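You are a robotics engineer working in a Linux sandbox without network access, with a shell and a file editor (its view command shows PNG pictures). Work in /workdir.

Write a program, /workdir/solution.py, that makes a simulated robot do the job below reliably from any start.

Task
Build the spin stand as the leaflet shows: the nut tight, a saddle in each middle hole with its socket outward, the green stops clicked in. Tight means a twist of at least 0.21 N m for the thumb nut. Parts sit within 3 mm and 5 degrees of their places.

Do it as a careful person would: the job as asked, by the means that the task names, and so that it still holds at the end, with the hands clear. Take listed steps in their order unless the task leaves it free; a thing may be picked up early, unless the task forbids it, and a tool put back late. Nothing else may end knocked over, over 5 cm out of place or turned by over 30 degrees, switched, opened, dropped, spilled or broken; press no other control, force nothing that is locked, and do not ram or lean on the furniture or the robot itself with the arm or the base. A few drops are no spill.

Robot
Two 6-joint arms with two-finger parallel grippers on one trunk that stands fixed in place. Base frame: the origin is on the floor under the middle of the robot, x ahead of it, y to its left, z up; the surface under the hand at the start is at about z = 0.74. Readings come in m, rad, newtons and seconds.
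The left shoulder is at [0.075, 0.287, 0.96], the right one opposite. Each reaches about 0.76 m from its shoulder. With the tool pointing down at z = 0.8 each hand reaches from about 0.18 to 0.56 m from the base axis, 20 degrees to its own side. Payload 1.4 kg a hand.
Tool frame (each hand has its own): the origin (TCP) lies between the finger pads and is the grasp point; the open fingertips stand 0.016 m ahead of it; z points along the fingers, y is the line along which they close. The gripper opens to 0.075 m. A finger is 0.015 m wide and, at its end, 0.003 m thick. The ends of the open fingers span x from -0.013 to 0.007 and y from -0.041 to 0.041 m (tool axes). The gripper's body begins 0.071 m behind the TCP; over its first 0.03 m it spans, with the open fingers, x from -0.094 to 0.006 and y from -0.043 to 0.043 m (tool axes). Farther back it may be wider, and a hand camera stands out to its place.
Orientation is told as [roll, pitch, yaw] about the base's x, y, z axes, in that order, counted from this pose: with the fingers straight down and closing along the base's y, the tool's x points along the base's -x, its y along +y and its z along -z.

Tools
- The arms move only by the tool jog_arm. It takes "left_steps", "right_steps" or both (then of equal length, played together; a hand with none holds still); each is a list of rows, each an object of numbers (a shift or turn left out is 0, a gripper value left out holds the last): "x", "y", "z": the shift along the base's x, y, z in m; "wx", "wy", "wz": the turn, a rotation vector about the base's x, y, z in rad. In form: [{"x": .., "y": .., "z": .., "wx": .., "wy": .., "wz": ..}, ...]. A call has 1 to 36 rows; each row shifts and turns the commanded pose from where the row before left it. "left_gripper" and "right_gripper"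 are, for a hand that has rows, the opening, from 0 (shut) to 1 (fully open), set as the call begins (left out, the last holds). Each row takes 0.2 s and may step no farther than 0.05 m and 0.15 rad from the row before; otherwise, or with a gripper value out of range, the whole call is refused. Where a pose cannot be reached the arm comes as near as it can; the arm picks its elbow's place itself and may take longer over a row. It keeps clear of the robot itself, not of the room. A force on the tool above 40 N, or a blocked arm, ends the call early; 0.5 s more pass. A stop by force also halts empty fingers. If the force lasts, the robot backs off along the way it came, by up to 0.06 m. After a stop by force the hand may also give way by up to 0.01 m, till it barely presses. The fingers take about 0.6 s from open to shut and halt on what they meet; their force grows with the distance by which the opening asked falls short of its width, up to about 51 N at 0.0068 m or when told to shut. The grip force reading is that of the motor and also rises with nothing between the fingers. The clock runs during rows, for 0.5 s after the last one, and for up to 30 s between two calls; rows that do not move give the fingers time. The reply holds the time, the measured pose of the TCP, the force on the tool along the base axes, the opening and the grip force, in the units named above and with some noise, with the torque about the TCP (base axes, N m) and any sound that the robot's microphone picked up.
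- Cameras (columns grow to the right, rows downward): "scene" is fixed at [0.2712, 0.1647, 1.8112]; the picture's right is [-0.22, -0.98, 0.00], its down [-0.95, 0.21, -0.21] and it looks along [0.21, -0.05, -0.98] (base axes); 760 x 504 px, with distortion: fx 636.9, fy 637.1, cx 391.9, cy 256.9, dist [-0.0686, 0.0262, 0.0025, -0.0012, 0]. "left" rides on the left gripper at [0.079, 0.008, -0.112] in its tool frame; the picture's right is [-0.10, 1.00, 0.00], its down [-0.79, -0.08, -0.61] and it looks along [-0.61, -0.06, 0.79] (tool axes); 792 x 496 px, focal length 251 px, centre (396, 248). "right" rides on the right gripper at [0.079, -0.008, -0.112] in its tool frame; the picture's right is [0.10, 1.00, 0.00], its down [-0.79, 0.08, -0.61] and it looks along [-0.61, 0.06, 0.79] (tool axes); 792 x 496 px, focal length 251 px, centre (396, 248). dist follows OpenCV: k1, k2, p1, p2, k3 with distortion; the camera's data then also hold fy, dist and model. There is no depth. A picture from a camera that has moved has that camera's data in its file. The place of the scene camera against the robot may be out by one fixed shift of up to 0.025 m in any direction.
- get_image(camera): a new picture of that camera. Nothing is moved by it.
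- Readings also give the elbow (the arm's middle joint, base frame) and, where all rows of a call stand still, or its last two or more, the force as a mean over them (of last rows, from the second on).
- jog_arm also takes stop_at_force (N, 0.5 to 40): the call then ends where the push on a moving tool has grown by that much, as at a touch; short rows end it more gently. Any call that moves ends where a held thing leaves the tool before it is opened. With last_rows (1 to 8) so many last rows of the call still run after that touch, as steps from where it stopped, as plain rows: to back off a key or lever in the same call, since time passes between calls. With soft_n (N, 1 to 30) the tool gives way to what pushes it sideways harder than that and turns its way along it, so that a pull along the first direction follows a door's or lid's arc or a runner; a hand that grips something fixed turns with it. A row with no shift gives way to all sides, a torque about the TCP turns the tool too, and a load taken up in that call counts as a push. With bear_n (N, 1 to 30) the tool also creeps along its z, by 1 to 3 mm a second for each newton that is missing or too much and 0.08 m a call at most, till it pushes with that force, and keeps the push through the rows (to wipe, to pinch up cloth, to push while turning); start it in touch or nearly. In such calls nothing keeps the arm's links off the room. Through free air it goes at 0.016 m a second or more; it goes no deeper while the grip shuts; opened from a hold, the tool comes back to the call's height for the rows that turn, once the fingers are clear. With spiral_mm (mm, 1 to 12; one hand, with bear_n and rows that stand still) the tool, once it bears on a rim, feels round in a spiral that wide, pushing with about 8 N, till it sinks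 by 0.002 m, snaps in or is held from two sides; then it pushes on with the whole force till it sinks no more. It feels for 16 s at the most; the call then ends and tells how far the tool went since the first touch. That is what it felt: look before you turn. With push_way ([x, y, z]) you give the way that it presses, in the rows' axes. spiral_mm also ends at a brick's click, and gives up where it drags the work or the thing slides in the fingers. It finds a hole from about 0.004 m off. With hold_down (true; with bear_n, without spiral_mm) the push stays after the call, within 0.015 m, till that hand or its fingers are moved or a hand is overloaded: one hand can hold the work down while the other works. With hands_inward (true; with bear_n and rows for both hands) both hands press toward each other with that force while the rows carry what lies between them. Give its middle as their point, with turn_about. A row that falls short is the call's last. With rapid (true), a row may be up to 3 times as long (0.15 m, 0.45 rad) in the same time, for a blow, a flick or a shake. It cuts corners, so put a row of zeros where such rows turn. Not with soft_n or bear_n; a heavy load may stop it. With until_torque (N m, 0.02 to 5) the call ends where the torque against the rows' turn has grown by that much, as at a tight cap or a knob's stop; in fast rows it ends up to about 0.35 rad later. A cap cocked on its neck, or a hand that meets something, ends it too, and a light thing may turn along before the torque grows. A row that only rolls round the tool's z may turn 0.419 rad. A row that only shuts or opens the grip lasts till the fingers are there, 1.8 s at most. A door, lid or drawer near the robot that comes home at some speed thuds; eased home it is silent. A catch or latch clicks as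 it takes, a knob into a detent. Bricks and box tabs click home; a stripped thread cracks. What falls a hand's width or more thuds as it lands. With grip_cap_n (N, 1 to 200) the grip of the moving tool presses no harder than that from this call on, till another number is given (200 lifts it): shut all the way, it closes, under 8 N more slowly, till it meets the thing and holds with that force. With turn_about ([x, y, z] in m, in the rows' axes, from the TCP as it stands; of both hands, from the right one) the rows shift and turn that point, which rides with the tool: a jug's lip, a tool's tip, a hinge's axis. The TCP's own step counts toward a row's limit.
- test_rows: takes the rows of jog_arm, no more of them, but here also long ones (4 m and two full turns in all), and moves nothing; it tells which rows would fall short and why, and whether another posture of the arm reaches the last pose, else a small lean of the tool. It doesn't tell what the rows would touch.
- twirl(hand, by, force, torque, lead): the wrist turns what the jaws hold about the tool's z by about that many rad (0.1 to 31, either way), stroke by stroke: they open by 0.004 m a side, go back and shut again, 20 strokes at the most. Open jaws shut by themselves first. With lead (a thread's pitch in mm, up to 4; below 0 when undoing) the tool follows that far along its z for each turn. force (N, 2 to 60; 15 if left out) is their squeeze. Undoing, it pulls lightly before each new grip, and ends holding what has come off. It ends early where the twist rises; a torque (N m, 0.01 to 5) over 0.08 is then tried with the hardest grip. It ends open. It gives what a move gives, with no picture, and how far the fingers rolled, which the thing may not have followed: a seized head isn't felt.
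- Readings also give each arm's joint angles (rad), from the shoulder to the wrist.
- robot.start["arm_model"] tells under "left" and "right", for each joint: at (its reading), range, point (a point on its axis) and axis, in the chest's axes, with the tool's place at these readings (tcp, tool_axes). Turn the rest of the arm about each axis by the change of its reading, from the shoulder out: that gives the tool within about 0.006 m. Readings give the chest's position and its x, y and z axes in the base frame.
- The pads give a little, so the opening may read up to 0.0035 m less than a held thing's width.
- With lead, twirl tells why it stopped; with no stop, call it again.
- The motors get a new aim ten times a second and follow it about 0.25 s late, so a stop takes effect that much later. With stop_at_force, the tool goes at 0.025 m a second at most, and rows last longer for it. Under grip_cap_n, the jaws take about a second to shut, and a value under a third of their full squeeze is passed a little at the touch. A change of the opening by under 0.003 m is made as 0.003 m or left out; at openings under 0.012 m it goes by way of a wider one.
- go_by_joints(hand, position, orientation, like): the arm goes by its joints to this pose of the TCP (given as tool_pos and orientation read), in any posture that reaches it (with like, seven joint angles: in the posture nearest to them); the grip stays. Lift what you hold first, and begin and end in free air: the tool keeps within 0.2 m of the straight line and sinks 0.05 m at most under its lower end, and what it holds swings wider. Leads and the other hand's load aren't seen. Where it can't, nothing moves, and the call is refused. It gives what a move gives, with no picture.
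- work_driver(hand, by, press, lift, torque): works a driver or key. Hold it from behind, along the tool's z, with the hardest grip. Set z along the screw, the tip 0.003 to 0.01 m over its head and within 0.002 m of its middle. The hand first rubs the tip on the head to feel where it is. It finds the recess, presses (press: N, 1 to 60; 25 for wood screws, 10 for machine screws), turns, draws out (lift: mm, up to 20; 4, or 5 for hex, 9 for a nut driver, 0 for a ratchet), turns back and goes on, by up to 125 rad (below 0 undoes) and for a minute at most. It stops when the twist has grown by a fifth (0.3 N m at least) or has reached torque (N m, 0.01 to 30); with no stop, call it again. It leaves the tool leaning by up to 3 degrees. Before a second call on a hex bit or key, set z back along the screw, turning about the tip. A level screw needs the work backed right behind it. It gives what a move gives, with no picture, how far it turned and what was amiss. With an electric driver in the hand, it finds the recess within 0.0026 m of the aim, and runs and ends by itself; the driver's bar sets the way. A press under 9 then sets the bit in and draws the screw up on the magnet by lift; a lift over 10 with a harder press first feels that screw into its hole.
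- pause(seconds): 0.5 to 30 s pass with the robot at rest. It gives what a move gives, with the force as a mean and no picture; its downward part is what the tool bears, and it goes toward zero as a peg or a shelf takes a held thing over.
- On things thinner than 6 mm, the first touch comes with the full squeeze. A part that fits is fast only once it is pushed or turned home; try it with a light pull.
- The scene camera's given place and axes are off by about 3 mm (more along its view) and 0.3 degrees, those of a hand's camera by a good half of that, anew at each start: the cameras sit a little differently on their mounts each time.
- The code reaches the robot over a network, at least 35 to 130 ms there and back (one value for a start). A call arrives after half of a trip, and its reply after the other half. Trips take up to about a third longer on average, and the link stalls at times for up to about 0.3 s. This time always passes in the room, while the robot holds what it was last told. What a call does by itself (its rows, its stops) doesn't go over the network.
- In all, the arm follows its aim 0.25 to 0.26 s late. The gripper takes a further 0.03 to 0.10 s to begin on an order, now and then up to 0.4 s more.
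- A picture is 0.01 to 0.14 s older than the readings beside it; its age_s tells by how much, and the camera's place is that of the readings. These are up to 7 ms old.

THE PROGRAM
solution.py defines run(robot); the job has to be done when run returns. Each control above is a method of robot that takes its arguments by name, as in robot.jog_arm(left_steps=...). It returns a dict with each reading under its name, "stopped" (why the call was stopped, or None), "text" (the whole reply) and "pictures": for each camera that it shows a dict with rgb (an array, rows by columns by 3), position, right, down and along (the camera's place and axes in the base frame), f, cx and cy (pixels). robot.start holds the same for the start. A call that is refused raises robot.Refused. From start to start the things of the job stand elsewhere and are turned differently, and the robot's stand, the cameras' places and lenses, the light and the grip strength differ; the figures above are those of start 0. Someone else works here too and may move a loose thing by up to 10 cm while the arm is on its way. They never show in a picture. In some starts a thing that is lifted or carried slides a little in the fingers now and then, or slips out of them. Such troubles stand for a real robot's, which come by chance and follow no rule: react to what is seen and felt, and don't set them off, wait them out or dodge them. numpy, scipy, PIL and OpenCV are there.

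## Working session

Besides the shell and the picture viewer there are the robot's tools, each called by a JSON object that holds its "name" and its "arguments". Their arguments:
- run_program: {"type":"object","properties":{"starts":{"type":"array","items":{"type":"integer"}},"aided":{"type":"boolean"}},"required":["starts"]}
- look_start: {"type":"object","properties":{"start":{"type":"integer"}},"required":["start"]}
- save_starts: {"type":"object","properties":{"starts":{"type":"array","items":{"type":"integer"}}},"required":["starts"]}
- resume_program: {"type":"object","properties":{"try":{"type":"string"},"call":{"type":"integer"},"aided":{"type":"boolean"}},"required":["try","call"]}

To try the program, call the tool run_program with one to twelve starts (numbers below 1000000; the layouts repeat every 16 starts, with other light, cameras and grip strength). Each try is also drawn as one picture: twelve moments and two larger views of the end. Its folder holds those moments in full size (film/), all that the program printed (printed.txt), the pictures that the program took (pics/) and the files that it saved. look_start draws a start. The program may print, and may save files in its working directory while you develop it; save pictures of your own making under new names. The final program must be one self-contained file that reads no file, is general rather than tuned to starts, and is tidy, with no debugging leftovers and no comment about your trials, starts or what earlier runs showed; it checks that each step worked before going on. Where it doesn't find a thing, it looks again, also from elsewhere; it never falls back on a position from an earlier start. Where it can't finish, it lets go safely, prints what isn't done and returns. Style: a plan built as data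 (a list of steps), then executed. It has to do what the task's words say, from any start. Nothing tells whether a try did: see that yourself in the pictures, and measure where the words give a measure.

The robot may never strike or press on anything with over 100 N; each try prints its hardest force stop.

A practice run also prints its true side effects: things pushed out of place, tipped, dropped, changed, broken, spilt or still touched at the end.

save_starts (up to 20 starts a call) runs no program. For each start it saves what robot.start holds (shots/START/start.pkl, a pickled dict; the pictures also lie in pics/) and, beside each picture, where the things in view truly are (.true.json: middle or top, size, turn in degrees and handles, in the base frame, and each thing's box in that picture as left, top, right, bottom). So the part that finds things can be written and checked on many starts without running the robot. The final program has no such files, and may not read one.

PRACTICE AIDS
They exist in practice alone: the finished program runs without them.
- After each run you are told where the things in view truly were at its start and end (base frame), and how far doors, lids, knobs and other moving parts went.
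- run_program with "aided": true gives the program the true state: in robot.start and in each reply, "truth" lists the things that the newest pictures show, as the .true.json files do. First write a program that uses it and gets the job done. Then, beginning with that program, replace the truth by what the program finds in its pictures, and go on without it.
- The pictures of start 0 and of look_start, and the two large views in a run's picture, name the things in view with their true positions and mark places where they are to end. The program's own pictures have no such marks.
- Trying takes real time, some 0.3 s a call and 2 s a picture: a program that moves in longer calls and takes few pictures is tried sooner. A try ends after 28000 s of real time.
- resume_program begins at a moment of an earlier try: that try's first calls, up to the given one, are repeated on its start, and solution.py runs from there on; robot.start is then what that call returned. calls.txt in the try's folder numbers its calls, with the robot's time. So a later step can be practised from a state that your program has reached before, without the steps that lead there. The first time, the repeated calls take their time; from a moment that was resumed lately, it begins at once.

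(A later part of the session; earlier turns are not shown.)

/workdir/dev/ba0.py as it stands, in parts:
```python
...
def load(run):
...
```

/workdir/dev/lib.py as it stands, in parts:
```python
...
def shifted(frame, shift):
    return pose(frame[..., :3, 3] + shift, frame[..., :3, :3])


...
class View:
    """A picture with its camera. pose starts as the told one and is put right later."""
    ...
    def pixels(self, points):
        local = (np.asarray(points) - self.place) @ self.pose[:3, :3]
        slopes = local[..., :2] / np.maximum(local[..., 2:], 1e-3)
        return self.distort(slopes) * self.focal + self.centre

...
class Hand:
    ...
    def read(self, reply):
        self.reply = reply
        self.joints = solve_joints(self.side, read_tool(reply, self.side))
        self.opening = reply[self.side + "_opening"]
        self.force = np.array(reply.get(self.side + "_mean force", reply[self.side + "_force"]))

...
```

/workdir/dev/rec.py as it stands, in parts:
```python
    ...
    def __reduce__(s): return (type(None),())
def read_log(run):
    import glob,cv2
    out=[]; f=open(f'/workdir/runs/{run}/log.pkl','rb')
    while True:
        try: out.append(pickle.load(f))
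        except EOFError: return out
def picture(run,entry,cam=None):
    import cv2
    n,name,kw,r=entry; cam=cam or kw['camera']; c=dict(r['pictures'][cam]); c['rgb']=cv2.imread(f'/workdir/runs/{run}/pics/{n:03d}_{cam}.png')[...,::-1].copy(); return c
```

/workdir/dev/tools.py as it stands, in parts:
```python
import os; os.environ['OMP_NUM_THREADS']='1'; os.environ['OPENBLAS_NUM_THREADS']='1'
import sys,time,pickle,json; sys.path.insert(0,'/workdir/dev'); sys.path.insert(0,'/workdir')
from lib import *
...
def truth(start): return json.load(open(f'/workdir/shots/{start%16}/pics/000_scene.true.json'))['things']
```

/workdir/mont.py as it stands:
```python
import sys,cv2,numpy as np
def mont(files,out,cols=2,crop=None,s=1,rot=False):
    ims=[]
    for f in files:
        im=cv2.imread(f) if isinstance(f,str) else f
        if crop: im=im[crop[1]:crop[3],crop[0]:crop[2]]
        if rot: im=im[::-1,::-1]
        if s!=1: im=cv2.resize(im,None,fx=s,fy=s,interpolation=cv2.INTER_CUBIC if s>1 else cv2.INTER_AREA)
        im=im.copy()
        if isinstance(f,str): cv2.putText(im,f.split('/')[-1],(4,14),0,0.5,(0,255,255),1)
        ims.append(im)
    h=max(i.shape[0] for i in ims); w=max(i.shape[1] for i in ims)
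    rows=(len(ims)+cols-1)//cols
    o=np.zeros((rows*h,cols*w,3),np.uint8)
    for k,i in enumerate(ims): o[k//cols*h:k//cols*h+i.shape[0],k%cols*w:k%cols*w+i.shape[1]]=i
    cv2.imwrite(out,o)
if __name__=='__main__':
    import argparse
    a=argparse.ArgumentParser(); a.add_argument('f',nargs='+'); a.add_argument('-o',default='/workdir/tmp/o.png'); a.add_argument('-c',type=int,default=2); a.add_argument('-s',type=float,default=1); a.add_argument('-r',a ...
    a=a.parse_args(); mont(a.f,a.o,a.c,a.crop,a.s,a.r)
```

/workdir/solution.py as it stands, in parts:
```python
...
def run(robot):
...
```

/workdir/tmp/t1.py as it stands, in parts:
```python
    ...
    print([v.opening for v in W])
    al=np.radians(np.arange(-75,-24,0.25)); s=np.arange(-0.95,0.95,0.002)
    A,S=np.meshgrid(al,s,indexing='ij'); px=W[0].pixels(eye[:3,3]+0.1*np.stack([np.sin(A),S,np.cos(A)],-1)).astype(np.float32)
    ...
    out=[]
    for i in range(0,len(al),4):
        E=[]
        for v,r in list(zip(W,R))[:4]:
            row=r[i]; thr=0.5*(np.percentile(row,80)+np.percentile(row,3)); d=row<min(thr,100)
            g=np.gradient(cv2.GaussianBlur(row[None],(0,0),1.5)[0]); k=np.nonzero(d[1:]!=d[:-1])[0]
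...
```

View /workdir/tmp/a.png

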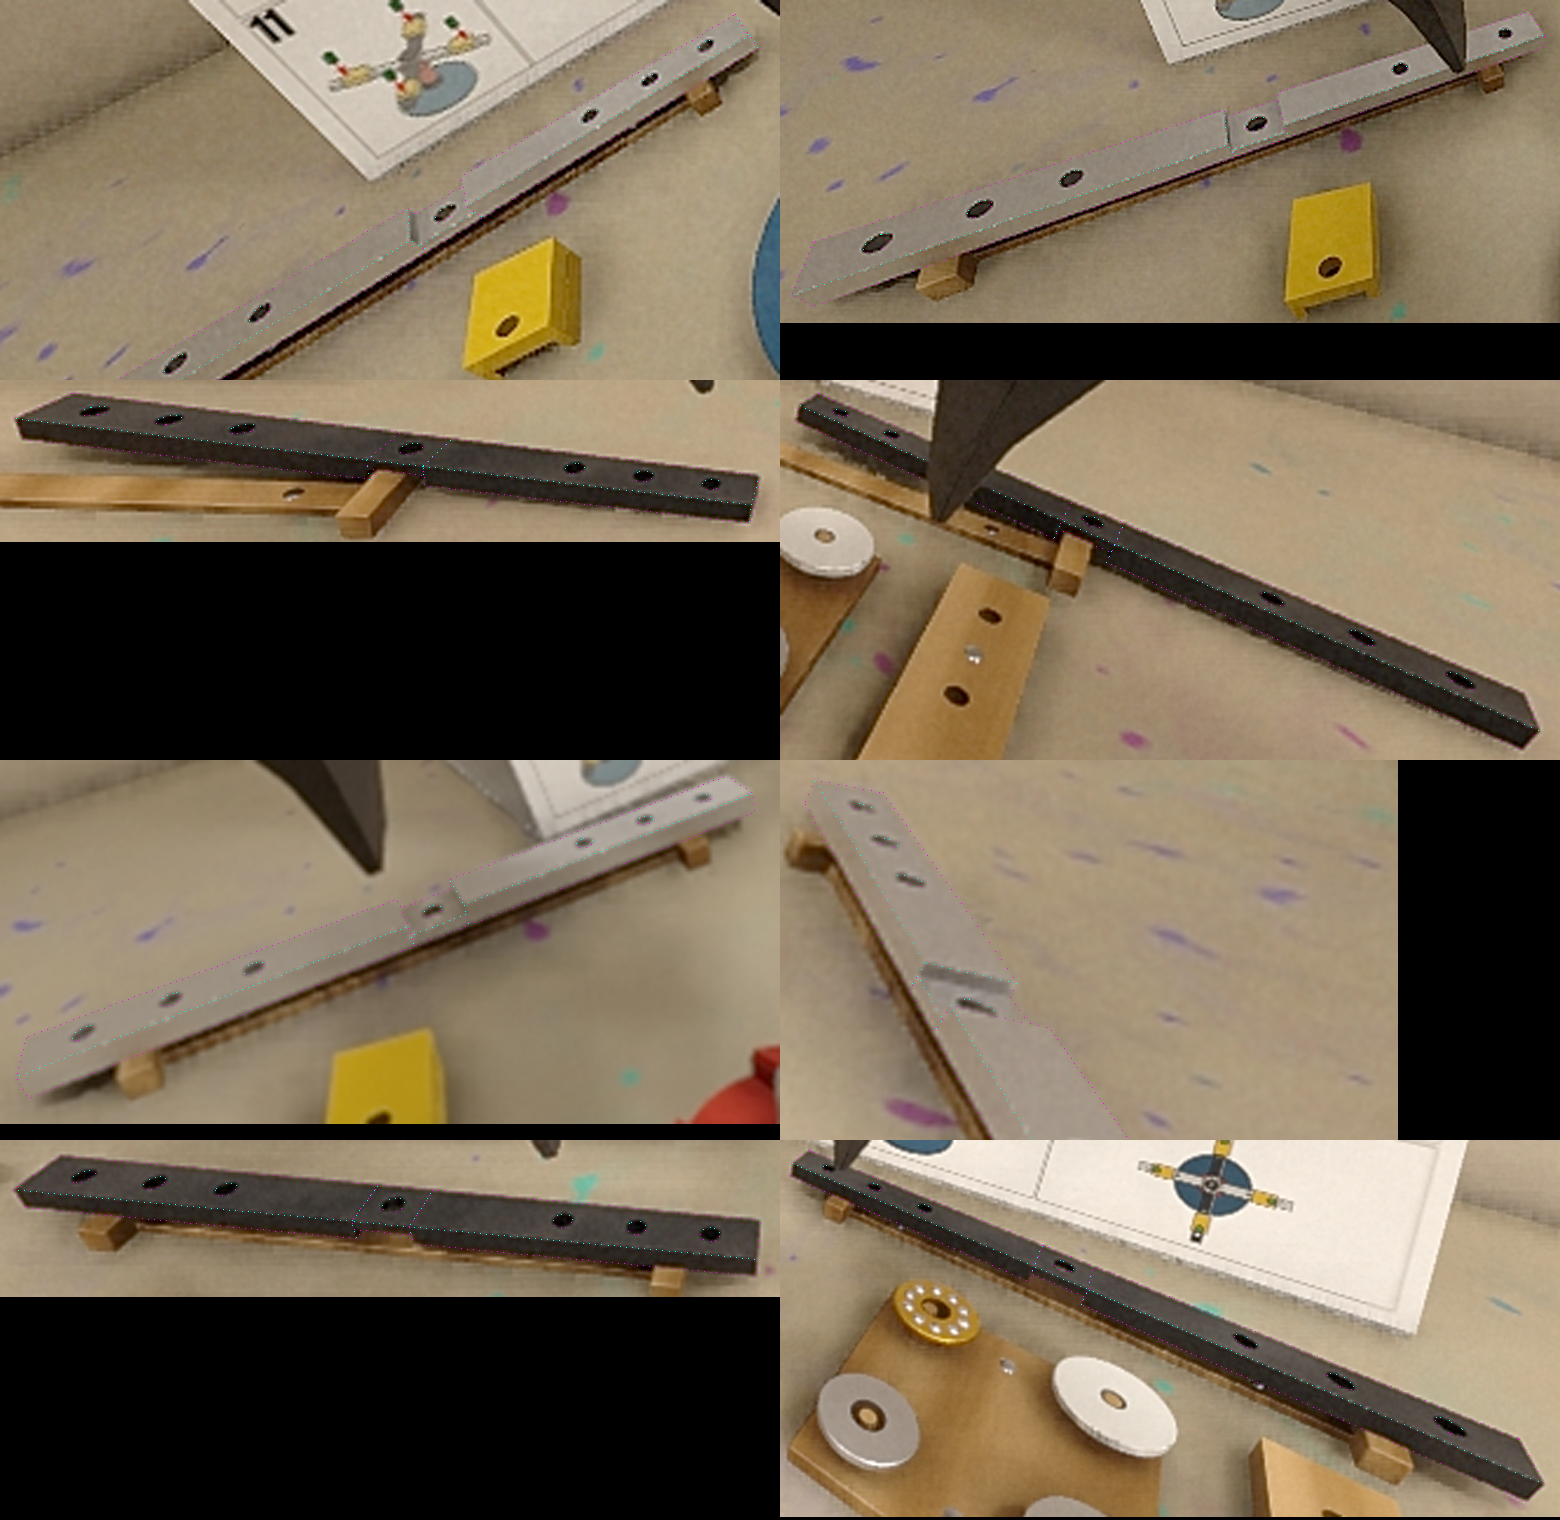

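```bash
cd /workdir && python3 - <<'E'
s=open('dev/rec.py').read()
s=s[:s.index('def read_log')]+'''def read_log(run):
    import glob
    out=[]; f=open(f'/workdir/runs/{run}/log.pkl','rb')
    while True:
        try: out.append(pickle.load(f))
        except (EOFError,pickle.UnpicklingError): break
    files=sorted(glob.glob(f'/workdir/runs/{run}/pics/*.png'),key=lambda p:int(os.path.basename(p).split('_')[0]))
    for cam in ('scene','left','right'):
        F=[p for p in files if p.endswith(cam+'.png')]; C=[e[3]['pictures'][cam] for e in out if cam in (e[3].get('pictures') or {})]
        for p,c in zip(F[len(F)-len(C):],C): c['file']=p
    return out
def picture(run,entry,cam=None):
    import cv2
    n,name,kw,r=entry; cam=cam or kw['camera']; c=dict(r['pictures'][cam]); c['rgb']=cv2.imread(c['file'])[...,::-1].copy(); return c
'''
open('dev/rec.py','w').write(s)
E
python3 tmp/t1.py
```

```text
[0.075, 0.055, 0.0361, 0.02, 0.0, 0.0747]
-63 3 [-102.1  -81.6  -20.5] [ 373.1 -160.6 -262.7] [-49.7  60.2 -47.2] [-15878.6  16657.1   8018. ]
-56 3 [  7.7 -25.8 -64.6] [-41.1  -2.9 -31.7] [-41.2   0.9 -31.6] [  7.5  24.3 -64.5]
-55 4 [  8.  -25.7 -63. ] [-70.9  -5.8  -7.7] [-39.6   0.8 -29.7] [  9.5  24.1 -64.1]
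-54 4 [  8.  -25.7 -61.1] [-60.4  -4.9 -11.4] [-38.3   0.8 -27.5] [  9.7  24.1 -62.3]
-53 4 [  8.  -25.7 -59.2] [-52.6  -4.2 -13.5] [-36.4   0.6 -25.7] [  9.4  24.2 -60.3]
-52 4 [  8.2 -25.5 -57.3] [-43.4  -3.3 -17. ] [-34.9   0.6 -23.7] [  9.6  24.1 -58.5]
-51 4 [  8.  -25.6 -55.2] [-35.8  -2.6 -19.7] [-33.    0.4 -22. ] [  9.6  24.  -56.5]
-50 4 [  5.9 -26.9 -51.3] [-31.5  -2.3 -20. ] [-31.6   0.3 -19.9] [  9.8  23.  -54.6]
-49 4 [  1.2 -29.8 -45. ] [-28.8  -2.  -18.9] [-29.4   0.1 -18.4] [  9.8  22.2 -52.5]
-48 3 [ -3.1 -32.4 -38.7] [-27.7  -2.  -16.6] [-28.4   0.2 -15.9] [ 10.   21.2 -50.5]
-47 3 [  9.7 -22.5 -48. ] [-25.7  -1.8 -15. ] [-26.2  -0.1 -14.5] [ 10.   20.1 -48.3]
-46 3 [  3.  -26.3 -39.2] [-24.8  -1.9 -12.3] [-24.5  -0.2 -12.6] [  9.9  19.3 -45.8]
-45 3 [-10.2 -34.2 -23.3] [-21.8  -1.5 -11.8] [-22.7  -0.4 -10.9] [ 10.1  18.2 -43.7]
-44 3 [-27.7 -44.4  -2.1] [-20.4  -1.4  -9.6] [-20.8  -0.5  -9.2] [  9.8  17.4 -40.9]
-43 3 [-57.7 -63.   34.1] [-19.4  -1.4  -7. ] [-19.2  -0.6  -7.3] [ 10.2  16.1 -38.7]
[0.075, 0.0549, 0.0361, 0.0199, 0.0, 0.0745]
-75 4 [ 5908.9  5424.9 -1675.1] [10092.9  8387.6 -2796.2] [139729.8  37853.4 -37532.3] [-214466.5  105788.6   57374.3]
-68 4 [-264.4 -130.    25.6] [-100484.8   59668.8   40517.3] [ 93368.6 -55371.9 -37804.5] [-3480.3  2126.   1325. ]
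-56 3 [  2.1 -22.6 -61.4] [-45.1   1.  -29.6] [-44.2   5.1 -30.2] [  5.1  27.7 -63.4]
-55 4 [  0.5 -23.7 -58.3] [-43.3   1.2 -27.7] [-42.9   5.  -27.9] [  5.9  28.  -62.1]
-54 4 [ -2.4 -25.4 -54.2] [-41.1   1.3 -26.1] [-41.4   5.  -25.8] [  5.7  28.1 -60.1]
-53 4 [ -6.4 -27.9 -49. ] [-39.9   1.4 -23.7] [-40.1   4.9 -23.6] [  5.7  28.2 -58.1]
```

View /workdir/tmp/a.png

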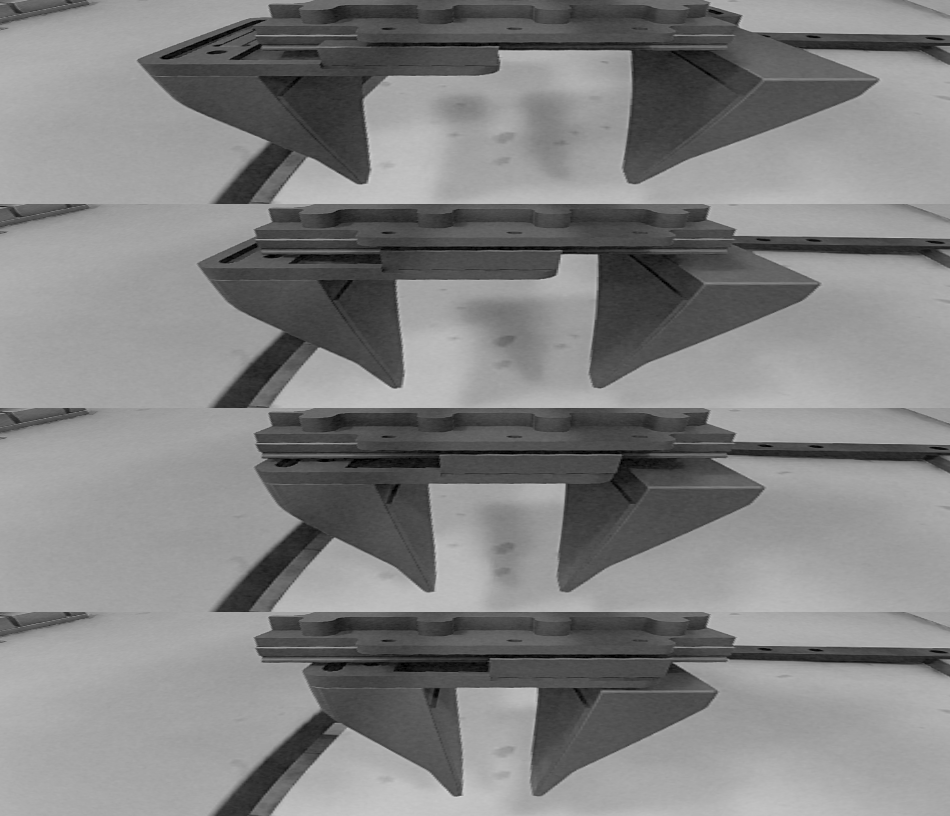

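```bash
cd /workdir && python3 - <<'E'
s=open('tmp/t1.py').read()
s=s.replace("thr=0.5*(np.percentile(row,80)+np.percentile(row,3)); d=row<min(thr,100)","d=row<(62 if run[-1]=='2' else 85)")
s=s.replace("            e=[]\n","            e=[]; c0=510; k=np.r_[k[k<c0][-2:],k[k>c0][:2]]\n").replace("np.arange(-75,-24,0.25)","np.arange(-58,-28,0.25)").replace("range(0,len(al),4)","range(0,len(al),6)")
open('tmp/t1.py','w').write(s)
E
python3 tmp/t1.py
```

```text
[0.075, 0.055, 0.0361, 0.02, 0.0, 0.0747]
-55 4 [  8.  -25.7 -63. ] [-70.9  -5.8  -7.7] [-39.6   0.8 -29.7] [-268.5  201.   130.6]
-54 4 [  8.  -25.6 -60.2] [-56.1  -4.5 -12.7] [-37.4   0.7 -26.6] [  9.4  24.3 -61.2]
-52 4 [  8.2 -25.5 -57.3] [-43.4  -3.3 -17. ] [-34.9   0.6 -23.7] [  9.6  24.1 -58.5]
-50 4 [  7.  -26.3 -53.3] [-32.8  -2.4 -20.5] [-32.2   0.4 -21. ] [  9.9  23.4 -55.7]
-49 4 [  1.2 -29.8 -45. ] [-28.8  -2.  -18.9] [-29.4   0.1 -18.4] [  9.8  22.2 -52.5]
-48 4 [ -7.9 -34.8 -33. ] [-26.3  -1.9 -16.2] [-27.3   0.  -15.2] [  9.8  20.8 -49.3]
-46 4 [  8.4 -22.7 -44.5] [-24.   -1.7 -13.1] [-24.6  -0.2 -12.6] [  9.6  19.5 -45.6]
-44 4 [  4.6 -24.2 -36.8] [-22.5  -1.7  -9.3] [-21.7  -0.5 -10.1] [  9.8  17.9 -42.2]
-43 4 [  1.2 -25.6 -29.2] [-19.7  -1.5  -6.7] [-19.2  -0.6  -7.3] [  9.8  16.3 -38.3]
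-42 4 [ -8.8 -18.6 -13.3] [-54.7   1.8  38.6] [-44.1   0.5  26.6] [-13.3  21.4  -8.2]
-40 4 [ 16.  -14.3 -37.4] [-13.8  -1.   -1.9] [-13.8  -0.9  -1.8] [  9.8  12.9 -30. ]
-38 4 [ 17.7 -10.5 -35.4] [-11.6  -1.1   1.4] [-11.4  -0.9   1.2] [ 10.   10.8 -25.8]
-37 4 [ 25.5  -6.5 -41.4] [-8.9 -1.1  4.2] [-8.8 -1.   4. ] [  9.8   8.9 -20.6]
-36 4 [ 10.   -8.8 -15.7] [-5.7 -0.9  6.3] [-6.6 -0.8  7.6] [  9.5   7.  -15. ]
-34 4 [ 9.6 -7.7 -9.5] [-3.5 -1.  10. ] [-3.8 -0.9 10.4] [ 9.8  5.6 -9.8]
-32 4 [ 9.6 -6.6 -3.5] [-0.8 -1.1 12.9] [-0.  -1.1 11.7] [ 9.9  4.5 -3.9]
-31 4 [ 9.7 -5.4  3.1] [ 3.8 -1.1 12.8] [ 4.3 -1.  12.1] [9.8 3.4 2.9]
-30 4 [ 9.8 -4.1 10.1] [ 8.2 -1.1 13. ] [ 8.4 -0.9 12.6] [ 9.6  2.2 10.4]
[0.075, 0.0549, 0.0361, 0.0199, 0.0, 0.0745]
-56 4 [  5.2 -20.5 -64.4] [-49.8   0.9 -28.1] [-44.6   4.9 -31.5] [-120.7  109.1   18.9]
-55 4 [  0.5 -23.7 -58.3] [-43.3   1.2 -27.7] [-42.9   5.  -27.9] [  5.9  28.  -62.1]
-54 4 [ -4.3 -26.6 -51.7] [-40.9   1.4 -24.6] [-40.6   4.9 -24.8] [  5.8  28.  -59.2]
-52 4 [-10.4 -30.3 -43.5] [-37.8   1.6 -22.1] [-38.    4.7 -21.9] [ 16.7  20.4 -64.7]
-50 4 [-18.3 -34.8 -33.2] [-35.    1.8 -19.4] [-35.2   4.5 -19.2] [ 27.1  12.3 -70.6]
-49 4 [  3.3 -21.4 -47.6] [-32.8   1.9 -16.2] [-32.6   4.3 -16.4] [ 32.9   7.4 -73.4]
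-48 4 [  0.3 -22.4 -41.3] [-30.3   2.  -13.3] [-29.7   4.1 -13.8] [  6.   24.3 -46.6]
-46 4 [  6.  -16.7 -43. ] [-27.5   2.2 -10.6] [-27.6   4.1 -10.6] [  6.1  22.8 -43.1]
-44 4 [  8.7 -15.  -42. ] [-24.6   2.5  -8.1] [-25.2   4.   -7.5] [  6.1  21.2 -39.3]
-43 4 [ 11.3 -13.3 -41. ] [-22.    2.7  -5.2] [-22.7   3.8  -4.5] [  5.9  19.7 -35.2]
-42 4 [ 11.1 -10.3 -36.9] [-19.4   2.9  -2.4] [-20.1   3.7  -1.6] [  6.2  17.7 -31.4]
-40 4 [ 19.6  -6.5 -42.9] [-16.9   2.9   0.6] [-17.1   3.4   0.9] [  5.9  16.1 -26.6]
-38 4 [  4.1  -8.3 -19.5] [-14.3   2.9   3.6] [-14.2   3.2   3.4] [  6.2  14.  -22.2]
-37 4 [  5.6  -5.8 -16.3] [-12.3   2.9   7.3] [-12.1   3.5   7.1] [  6.   12.  -16.9]
-36 4 [  5.5  -4.1 -10.8] [-9.4  2.8 10.1] [-9.2  3.4  9.9] [  5.8  10.3 -11.2]
-34 4 [ 5.5 -3.1 -4.9] [-6.5  2.9 12.8] [-6.1  3.2 12.3] [ 5.8  9.2 -5.4]
-32 4 [ 5.4 -1.9  1.5] [-2.7  2.9 14.3] [-2.3  3.2 13.7] [5.8 8.2 1. ]
-31 4 [ 5.5 -0.7  8.3] [ 1.8  2.8 14.5] [ 1.9  3.4 14.3] [6.1 6.9 7.3]
```

```bash
cd /workdir && cat > tmp/t1.py <<'E'
import sys; sys.path.insert(0,'/workdir/dev')
from tools import *
ims=[]
for s in range(16):
    st=pickle.load(open(f'/workdir/shots/{s}/start.pkl','rb')); v=View(st['pictures']['scene']); v.pose=shifted(v.pose,(0,0,-0.013))
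    xs=np.arange(0.9,0.2,-0.0027); ys=np.arange(0.6,-0.48,-0.0027); Xg,Yg=np.meshgrid(xs,ys,indexing='ij')
    im=cv2.remap(v.rgb[...,::-1],v.pixels(np.stack([Xg,Yg,Xg*0+0.745],-1)).astype(np.float32),None,cv2.INTER_CUBIC)
    im[int((0.9-0.75)/0.0027),::6]=(0,0,255); cv2.putText(im,str(s),(3,16),0,0.6,(0,255,255),2); ims.append(im)
    print(s,[(t['centre'],t['yaw'],t['tilt']) for t in truth(s) if 'arm' in t['name']])
mont(ims,'/workdir/tmp/a.png',4)
E
python3 tmp/t1.py
```

```text
0 [([0.649, 0.304, 0.755], 96.0, 4), ([0.628, -0.108, 0.757], -90.0, 0)]
1 [([0.637, 0.365, 0.757], -90.0, 0), ([0.628, -0.008, 0.757], -90.0, 0)]
2 [([0.628, 0.328, 0.757], -90.0, 0), ([0.645, -0.126, 0.752], -95.0, 4)]
3 [([0.625, 0.256, 0.757], 93.0, 0), ([0.501, -0.264, 0.745], -11.0, 0)]
4 [([0.628, 0.278, 0.757], -90.0, 0), ([0.628, -0.058, 0.757], -90.0, 0)]
5 [([0.678, 0.278, 0.757], -90.0, 0), ([0.711, -0.069, 0.745], -91.0, 0)]
6 [([0.628, 0.278, 0.757], -90.0, 0), ([0.628, -0.058, 0.757], -90.0, 0)]
7 [([0.671, 0.259, 0.745], 95.0, 0), ([0.628, -0.108, 0.757], -90.0, 0)]
8 [([0.628, 0.178, 0.757], -90.0, 0), ([0.628, -0.158, 0.757], -90.0, 0)]
9 [([0.678, 0.278, 0.757], -90.0, 0), ([0.677, -0.134, 0.756], -94.0, 2)]
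10 [([0.659, 0.262, 0.753], -80.0, 3), ([0.622, -0.248, 0.756], 85.0, 4)]
11 [([0.622, 0.156, 0.757], 95.0, 0), ([0.628, -0.208, 0.757], -90.0, 0)]
12 [([0.678, 0.178, 0.757], -90.0, 0), ([0.678, -0.158, 0.757], -90.0, 0)]
13 [([0.68, 0.268, 0.745], -88.0, 0), ([0.628, -0.008, 0.757], -90.0, 0)]
14 [([0.537, 0.44, 0.745], 5.0, 0), ([0.615, -0.148, 0.757], -86.0, 0)]
15 [([0.628, 0.228, 0.757], -90.0, 0), ([0.628, -0.108, 0.757], -90.0, 0)]
```

View /workdir/tmp/a.png

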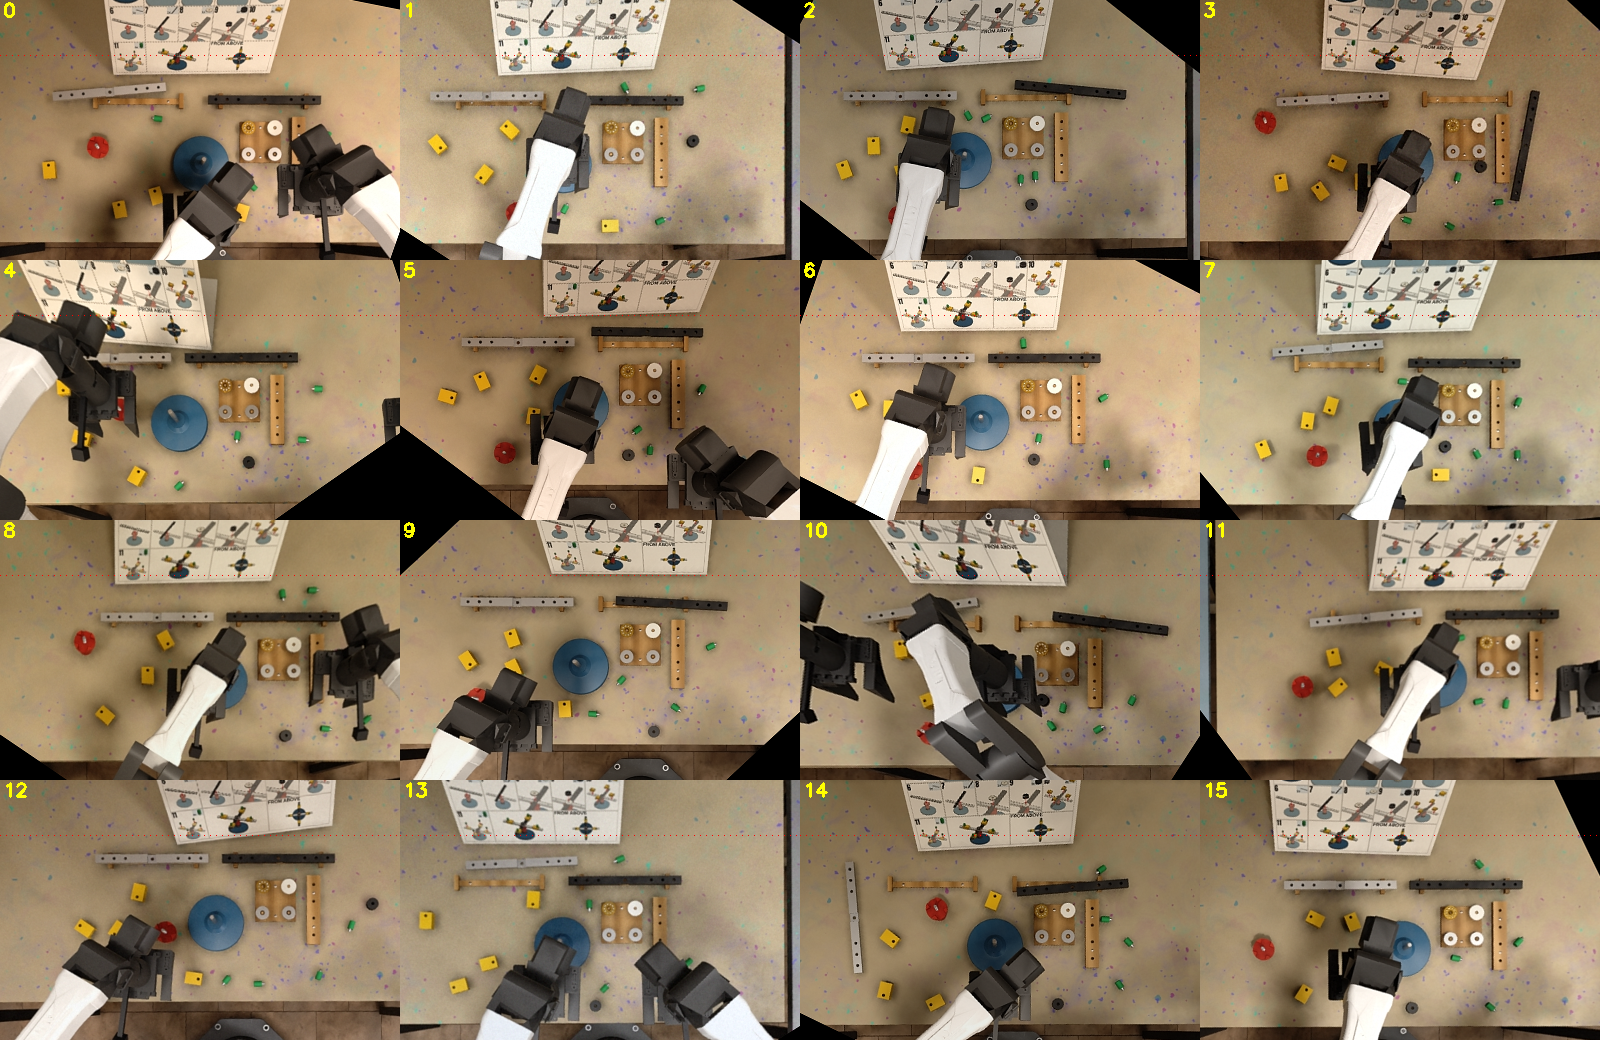

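```bash
cd /workdir; ls; ls src dev runs tmp | head -100; wc -l src/*.py dev/*.py
```

```text
build.py
dev
mont.py
pics
runs
shots
solution.py
src
start0
tmp
dev:
__pycache__
ba0.py
exp0.py
kin0.py
lib.py
meas.py
rec.py
tools.py
v0.py

runs:
002_start2
003_start0
004_start0
004_start1
004_start12
004_start2
005_start2
006_start2
007_start1
007_start2

src:
a_geometry.py
b_kinematics.py
c_views.py
d_mapping.py
e_shapes.py
g_fitting.py
h_hand.py

tmp:
a.png
b.png
gauge.pkl
leaf0.png
m0.png
m1.png
m2.png
m3.png
t1.py
t2.py
t3.py
t4.py
t5.py
t6.py
t7.py
t8.py
v_004_start0.pkl
v_004_start1.pkl
v_004_start12.pkl
v_004_start2.pkl
   97 src/a_geometry.py
   73 src/b_kinematics.py
  139 src/c_views.py
  181 src/d_mapping.py
   83 src/e_shapes.py
  149 src/g_fitting.py
   56 src/h_hand.py
   95 dev/ba0.py
   35 dev/exp0.py
   34 dev/kin0.py
  776 dev/lib.py
   55 dev/meas.py
   32 dev/rec.py
   28 dev/tools.py
   74 dev/v0.py
 1907 total
```

```bash
cd /workdir; cat src/a_geometry.py src/b_kinematics.py src/c_views.py
```

```text
"""Builds the spin stand of the leaflet with two soft arms and their hand cameras.

The arms' readings are some degrees off, so every hand picture is placed on a map of the
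table's speckles. Parts are found by fitting models of their edges, also while they are held.
"""
import itertools
from dataclasses import dataclass, field

import cv2
import numpy as np
from scipy.spatial import ConvexHull, cKDTree
from scipy.spatial.transform import Rotation

MM = 0.001
DEG = np.pi / 180
TABLE = 0.74
X, Y, Z = np.eye(3)


class Trouble(Exception):
    """A step did not work."""


# ---------------------------------------------------------------- poses (4 x 4 matrices)

def turn(vector):
    """Rotation matrices of rotation vectors."""
    return Rotation.from_rotvec(vector).as_matrix()


def turn_vector(matrix):
    return Rotation.from_matrix(matrix).as_rotvec()


def pose(place=(0, 0, 0), axes=np.eye(3)):
    place, axes = np.asarray(place, float), np.asarray(axes, float)
    result = np.zeros(np.broadcast_shapes(place.shape[:-1], axes.shape[:-2]) + (4, 4))
    result[..., :3, :3], result[..., :3, 3], result[..., 3, 3] = axes, place, 1
    return result


def flat_pose(place, yaw):
    return pose(place, turn(np.multiply.outer(yaw, Z)))


def inverse(frame):
    axes = np.swapaxes(frame[..., :3, :3], -1, -2)
    return pose(-(axes @ frame[..., :3, 3:])[..., 0], axes)


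def carry(frame, points):
    """Points given in a frame, told in its parent's axes."""
    return np.asarray(points) @ np.swapaxes(frame[..., :3, :3], -1, -2) + (
        frame[:3, 3] if frame.ndim == 2 else frame[..., None, :3, 3])


def nudged(frame, step):
    """The frame shifted by step[:3] and turned about its origin by step[3:], in outer axes."""
    step = np.asarray(step, float)
    return pose(frame[..., :3, 3] + step[..., :3], turn(step[..., 3:]) @ frame[..., :3, :3])


def shifted(frame, shift):
    return pose(frame[..., :3, 3] + shift, frame[..., :3, :3])


def step_between(start, end):
    """The step that nudges one frame onto another."""
    spin = turn_vector(end[..., :3, :3] @ np.swapaxes(start[..., :3, :3], -1, -2))
    return np.concatenate([end[..., :3, 3] - start[..., :3, 3], spin], -1)


def cross_matrix(vector):
    return np.cross(np.eye(3), np.asarray(vector)[..., None, :])


def length(vector):
    return np.linalg.norm(vector, axis=-1)


def unit(vector):
    return vector / np.maximum(length(vector), 1e-12)[..., None]


def wrap(angle, period=2 * np.pi):
    return (angle + period / 2) % period - period / 2


def yaw_of(frame):
    return np.arctan2(frame[..., 1, 0], frame[..., 0, 0])


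def spread(shift, spin):
    """Covariance of a step from the standard deviations of its shift and its turn."""
    return np.diag(np.r_[np.broadcast_to(shift, 3), np.broadcast_to(spin, 3)] ** 2)


# ---------------------------------------------------------------- the arms' links
# Joint angles are counted from the pose with the upper arm upright, the forearm ahead and the
# tool straight down, about the axes below, alike for both arms.

JOINT_AXES = np.array([Z, Y, Y, Y, X, Z])
LINKS = np.array([[0.02, 0, 0], [0, 0, 0.264], [0.245, 0, 0.06], [0, 0, -0.074], [0, 0, 0],
                  [-0.044, 0, -0.1663]])
JOINT_RANGE = np.array([[-2.0, 2.0], [-1.0, 2.0], [-1.08, 1.45], [-1.53, 1.53], [-1.53, 1.53],
                        [-2.05, 2.05]])
JOINT_STIFFNESS = np.array([80.0, 80, 80, 10, 10, 10])
SHOULDER = {"left": np.array([0.06, 0.3, 0.96]), "right": np.array([0.06, -0.3, 0.96])}
TOOL_DOWN = np.diag([-1.0, 1, -1])


def link_frames(side, joints):
    """The places and the axes of the six joints, and the tool's pose."""
    joints = np.asarray(joints)
    place = np.broadcast_to(SHOULDER[side], joints.shape[:-1] + (3,))
    axes, places, directions = np.eye(3), [], []
    for index, (axis, link) in enumerate(zip(JOINT_AXES, LINKS)):
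        axes = axes @ turn(np.multiply.outer(joints[..., index], axis))
        places.append(place)
        directions.append(axes @ axis)
        place = place + axes @ link
    return np.stack(places, -2), np.stack(directions, -2), pose(place, axes @ TOOL_DOWN)


def forward(side, joints):
    return link_frames(side, joints)[2]


def jacobian(side, joints, point=None):
    """How the joints shift a point that rides on the tool, and turn the tool."""
    places, directions, tool = link_frames(side, joints)
    point = tool[:3, 3] if point is None else point
    return np.vstack([np.cross(directions, point - places).T, directions.T])


def solve_joints(side, tool):
    """Joint angles for tool poses. A pose out of reach gives an elbow beyond its range."""
    axes = tool[..., :3, :3] @ TOOL_DOWN
    wrist = tool[..., :3, 3] - axes @ LINKS[5] - SHOULDER[side]
    swing = np.arctan2(wrist[..., 1], wrist[..., 0])
    local = turn(np.multiply.outer(-swing, Z)) @ axes
    pitch = np.arctan2(local[..., 0, 2], local[..., 2, 2])
    roll = -np.arcsin(np.clip(local[..., 1, 2], -1, 1))
    spin = np.arctan2(local[..., 1, 0], local[..., 1, 1])
    out = length(wrist[..., :2]) - LINKS[0, 0] - LINKS[3, 2] * np.sin(pitch)
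    up = wrist[..., 2] - LINKS[3, 2] * np.cos(pitch)
    upper, fore = length(LINKS[1]), length(LINKS[2])
    cosine = (out ** 2 + up ** 2 - upper ** 2 - fore ** 2) / (2 * upper * fore)
    bend = np.arccos(np.clip(cosine, -1, 1))
    lift = np.arctan2(out, up) - np.arctan2(fore * np.sin(bend), upper + fore * np.cos(bend))
    elbow = bend - np.arctan2(LINKS[2, 0], LINKS[2, 2])
    return np.stack([swing, lift, elbow - np.maximum(cosine - 1, 0), pitch - lift - elbow, roll, spin], -1)


def joint_room(joints):
    """How far the joints are from the nearest end of their ranges."""
    return np.minimum(joints - JOINT_RANGE[:, 0], JOINT_RANGE[:, 1] - joints).min(-1)


def tool_axes(yaw, lean=0.0, roll=0.0):
    """The tool heading along yaw, its fingers leaning that way by lean and sideways by roll."""
    return (turn(np.multiply.outer(yaw, Z)) @ turn(np.multiply.outer(-lean, Y))
            @ turn(np.multiply.outer(roll, X)) @ TOOL_DOWN)


def read_tool(reply, side):
    axes = Rotation.from_euler("xyz", reply[side + "_orientation"]).as_matrix() @ TOOL_DOWN
    return pose(reply[side + "_tool_pos"], axes)


# ---------------------------------------------------------------- pictures

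class View:
    """A picture with its camera. pose starts as the told one and is put right later."""

    def __init__(self, picture, side=None):
        self.rgb, self.side = picture["rgb"], side
        self.focal = np.array([picture["f"], picture.get("fy", picture["f"])])
        self.centre = np.array([picture["cx"], picture["cy"]]) - 0.5
        self.lens = picture.get("dist")
        axes = np.array([picture["right"], picture["down"], picture["along"]]).T
        self.told = self.pose = pose(picture["position"], Rotation.from_matrix(axes).as_matrix())
        self.size = np.array(self.rgb.shape[1::-1])
        self.hidden = np.zeros(self.rgb.shape[:2], np.uint8)

    @property
    def place(self):
        return self.pose[:3, 3]

    def distort(self, slopes):
        if self.lens is None:
            return slopes
        k1, k2, p1, p2, k3 = self.lens
        x, y = slopes[..., 0], slopes[..., 1]
        r = x * x + y * y
        grow = 1 + r * (k1 + r * (k2 + r * k3))
        return np.stack([x * grow + 2 * p1 * x * y + p2 * (r + 2 * x * x),
                         y * grow + p1 * (r + 2 * y * y) + 2 * p2 * x * y], -1)

    def pixels(self, points):
        local = (np.asarray(points) - self.place) @ self.pose[:3, :3]
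        slopes = local[..., :2] / np.maximum(local[..., 2:], 1e-3)
        return self.distort(slopes) * self.focal + self.centre

    def slopes(self, pixels):
        slopes = seen = (np.asarray(pixels) - self.centre) / self.focal
        for _ in range(0 if self.lens is None else 5):
            slopes = slopes + seen - self.distort(slopes)
        return slopes

    def on_level(self, pixels, height=TABLE):
        return meet_level(self.pose, self.slopes(pixels), height)[0]

    def shows(self, pixels, border=2):
        """Whether pixels lie in the picture and aren't behind the camera's own gripper."""
        inside = ((pixels >= border) & (pixels < self.size - 1 - border)).all(-1)
        spot = np.clip(pixels + 0.5, 0, self.size - 1).astype(int)
        return inside & (self.hidden[spot[..., 1], spot[..., 0]] == 0)

    def tones(self, blur):
        """Logarithms of red over green, of blue over green, and of green."""
        logs = cv2.log(cv2.GaussianBlur(self.rgb.astype(np.float32), (0, 0), blur) + 6)
        return logs[..., 0] - logs[..., 1], logs[..., 2] - logs[..., 1], logs[..., 1].copy()


def meet_level(camera, slopes, height=TABLE):
    """Where a camera's rays meet a level plane, and at which depth."""
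    axes = camera[..., None, :3, :] if camera.ndim > 2 else camera[:3]
    rays = axes[..., 0] * slopes[..., :1] + axes[..., 1] * slopes[..., 1:] + axes[..., 2]
    depth = (height - axes[..., 2, 3]) / np.minimum(rays[..., 2], -1e-3)
    return axes[..., 3] + rays * depth[..., None], depth


def projection(camera, points):
    """Slopes of points, their derivatives by the points, and their depths."""
    local = (points - camera[:3, 3]) @ camera[:3, :3]
    depth = np.maximum(local[:, 2], 1e-3)
    slopes = local[:, :2] / depth[:, None]
    by_point = (camera[:3, :2].T - slopes[..., None] * camera[:3, 2]) / depth[:, None, None]
    return slopes, by_point, local[:, 2]


def by_step(by_point, levers):
    """Derivatives by a step of the frame that carries the points at these levers."""
    return np.concatenate([by_point, -by_point @ cross_matrix(levers)], -1)


def over_table(points):
    return (points[..., 0] > 0.19) & (points[..., 0] < 0.9) & (np.abs(points[..., 1]) < 0.72)


def masked_blur(values, weights, width):
    return cv2.GaussianBlur(values * weights, (0, 0), width) / (cv2.GaussianBlur(weights, (0, 0), width) + 1e-6)


def find_speckles(view):
    """The table's blue, violet and green speckles: pixels and their uncertainty.

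    Also notes the table's tone in the view, against which colours are judged.
    """
    tones = view.tones(1.0 if view.side else 0.8)
    coarse = [tone[2::4, 2::4] for tone in tones]
    grid = np.stack(np.meshgrid(np.arange(2, view.size[0], 4), np.arange(2, view.size[1], 4)), -1)
    likely = over_table(view.on_level(grid)) & (coarse[0] > 0) & (coarse[1] < -0.1) & (coarse[2] > 3.6)
    if likely.sum() < 200:
        view.table_tone = np.array([0.15, -0.3, 4.9])
        return np.zeros((0, 2)), np.zeros(0)
    middle = np.array([np.median(tone[likely]) for tone in coarse])
    for _ in range(3):
        away = np.hypot(coarse[0] - middle[0], coarse[1] - middle[1])
        close = likely & (away <= max(0.1, away[likely].min()))
        middle = np.array([coarse[0][close].mean(), coarse[1][close].mean(), np.median(coarse[2][close])])
    view.table_tone = middle
    bare = ((away < 0.13) & (coarse[2] > middle[2] - 1)).astype(np.float32)
    bare *= np.hypot(*(tone - masked_blur(tone, bare, 4) for tone in coarse[:2])) < 0.06

    def enlarge(values):
        return cv2.resize(values, tuple(view.size), interpolation=cv2.INTER_LINEAR)

    red, blue, light = (tone - enlarge(masked_blur(small, bare, width))
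                        for tone, small, width in zip(tones, coarse, (3, 3, 2)))
    noise = 1.48 * np.median(np.abs(blue[2::4, 2::4][bare > 0]))
    least = max(0.05, 4 * noise)
    foreign = (blue < -0.13) | (light < -0.75) | (light > 0.3) | (enlarge(cv2.GaussianBlur(bare, (0, 0), 3)) < 0.35)
    foreign = cv2.dilate(foreign.astype(np.uint8) | view.hidden, np.ones((5, 5), np.uint8))
    tint = np.maximum(np.maximum(blue + 0.3 * red, 0.7 * blue - 0.8 * red), 0)
    tint -= cv2.blur(cv2.morphologyEx(tint, cv2.MORPH_OPEN, np.ones((15, 15), np.uint8)), (7, 7))
    tops = cv2.dilate(tint, np.ones((9, 9), np.uint8))
    count, labels, boxes, _ = cv2.connectedComponentsWithStats(
        ((tint > 0.45 * tops) & (tops > least)).astype(np.uint8), connectivity=4)
    rows, columns = np.nonzero(labels)
    label, value = labels[rows, columns], tint[rows, columns]
    peak, top = np.zeros((2, count), np.float32)
    np.maximum.at(peak, label, value)
    np.maximum.at(top, label, tops[rows, columns])
    weight = np.maximum(value - 0.45 * peak[label], 0)

    def mean(values):
        return np.bincount(label, weight * values, count) / (np.bincount(label, weight, count) + 1e-9)

    pixels = np.stack([mean(columns), mean(rows)], -1)
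    radius = np.sqrt(np.maximum(mean(columns ** 2.0 + rows ** 2.0) - (pixels ** 2).sum(-1), 0))
    good = ((np.bincount(label, foreign[rows, columns], count) == 0) & (peak > 1.3 * least)
            & (peak >= 0.999 * top) & (boxes[:, 4] >= 4) & (boxes[:, 4] < 1200)
            & (boxes[:, :2] > 1).all(-1) & (boxes[:, :2] + boxes[:, 2:4] < view.size - 1).all(-1)
            & over_table(view.on_level(pixels)))
    return pixels[good], 0.35 + 0.1 * radius[good]
```

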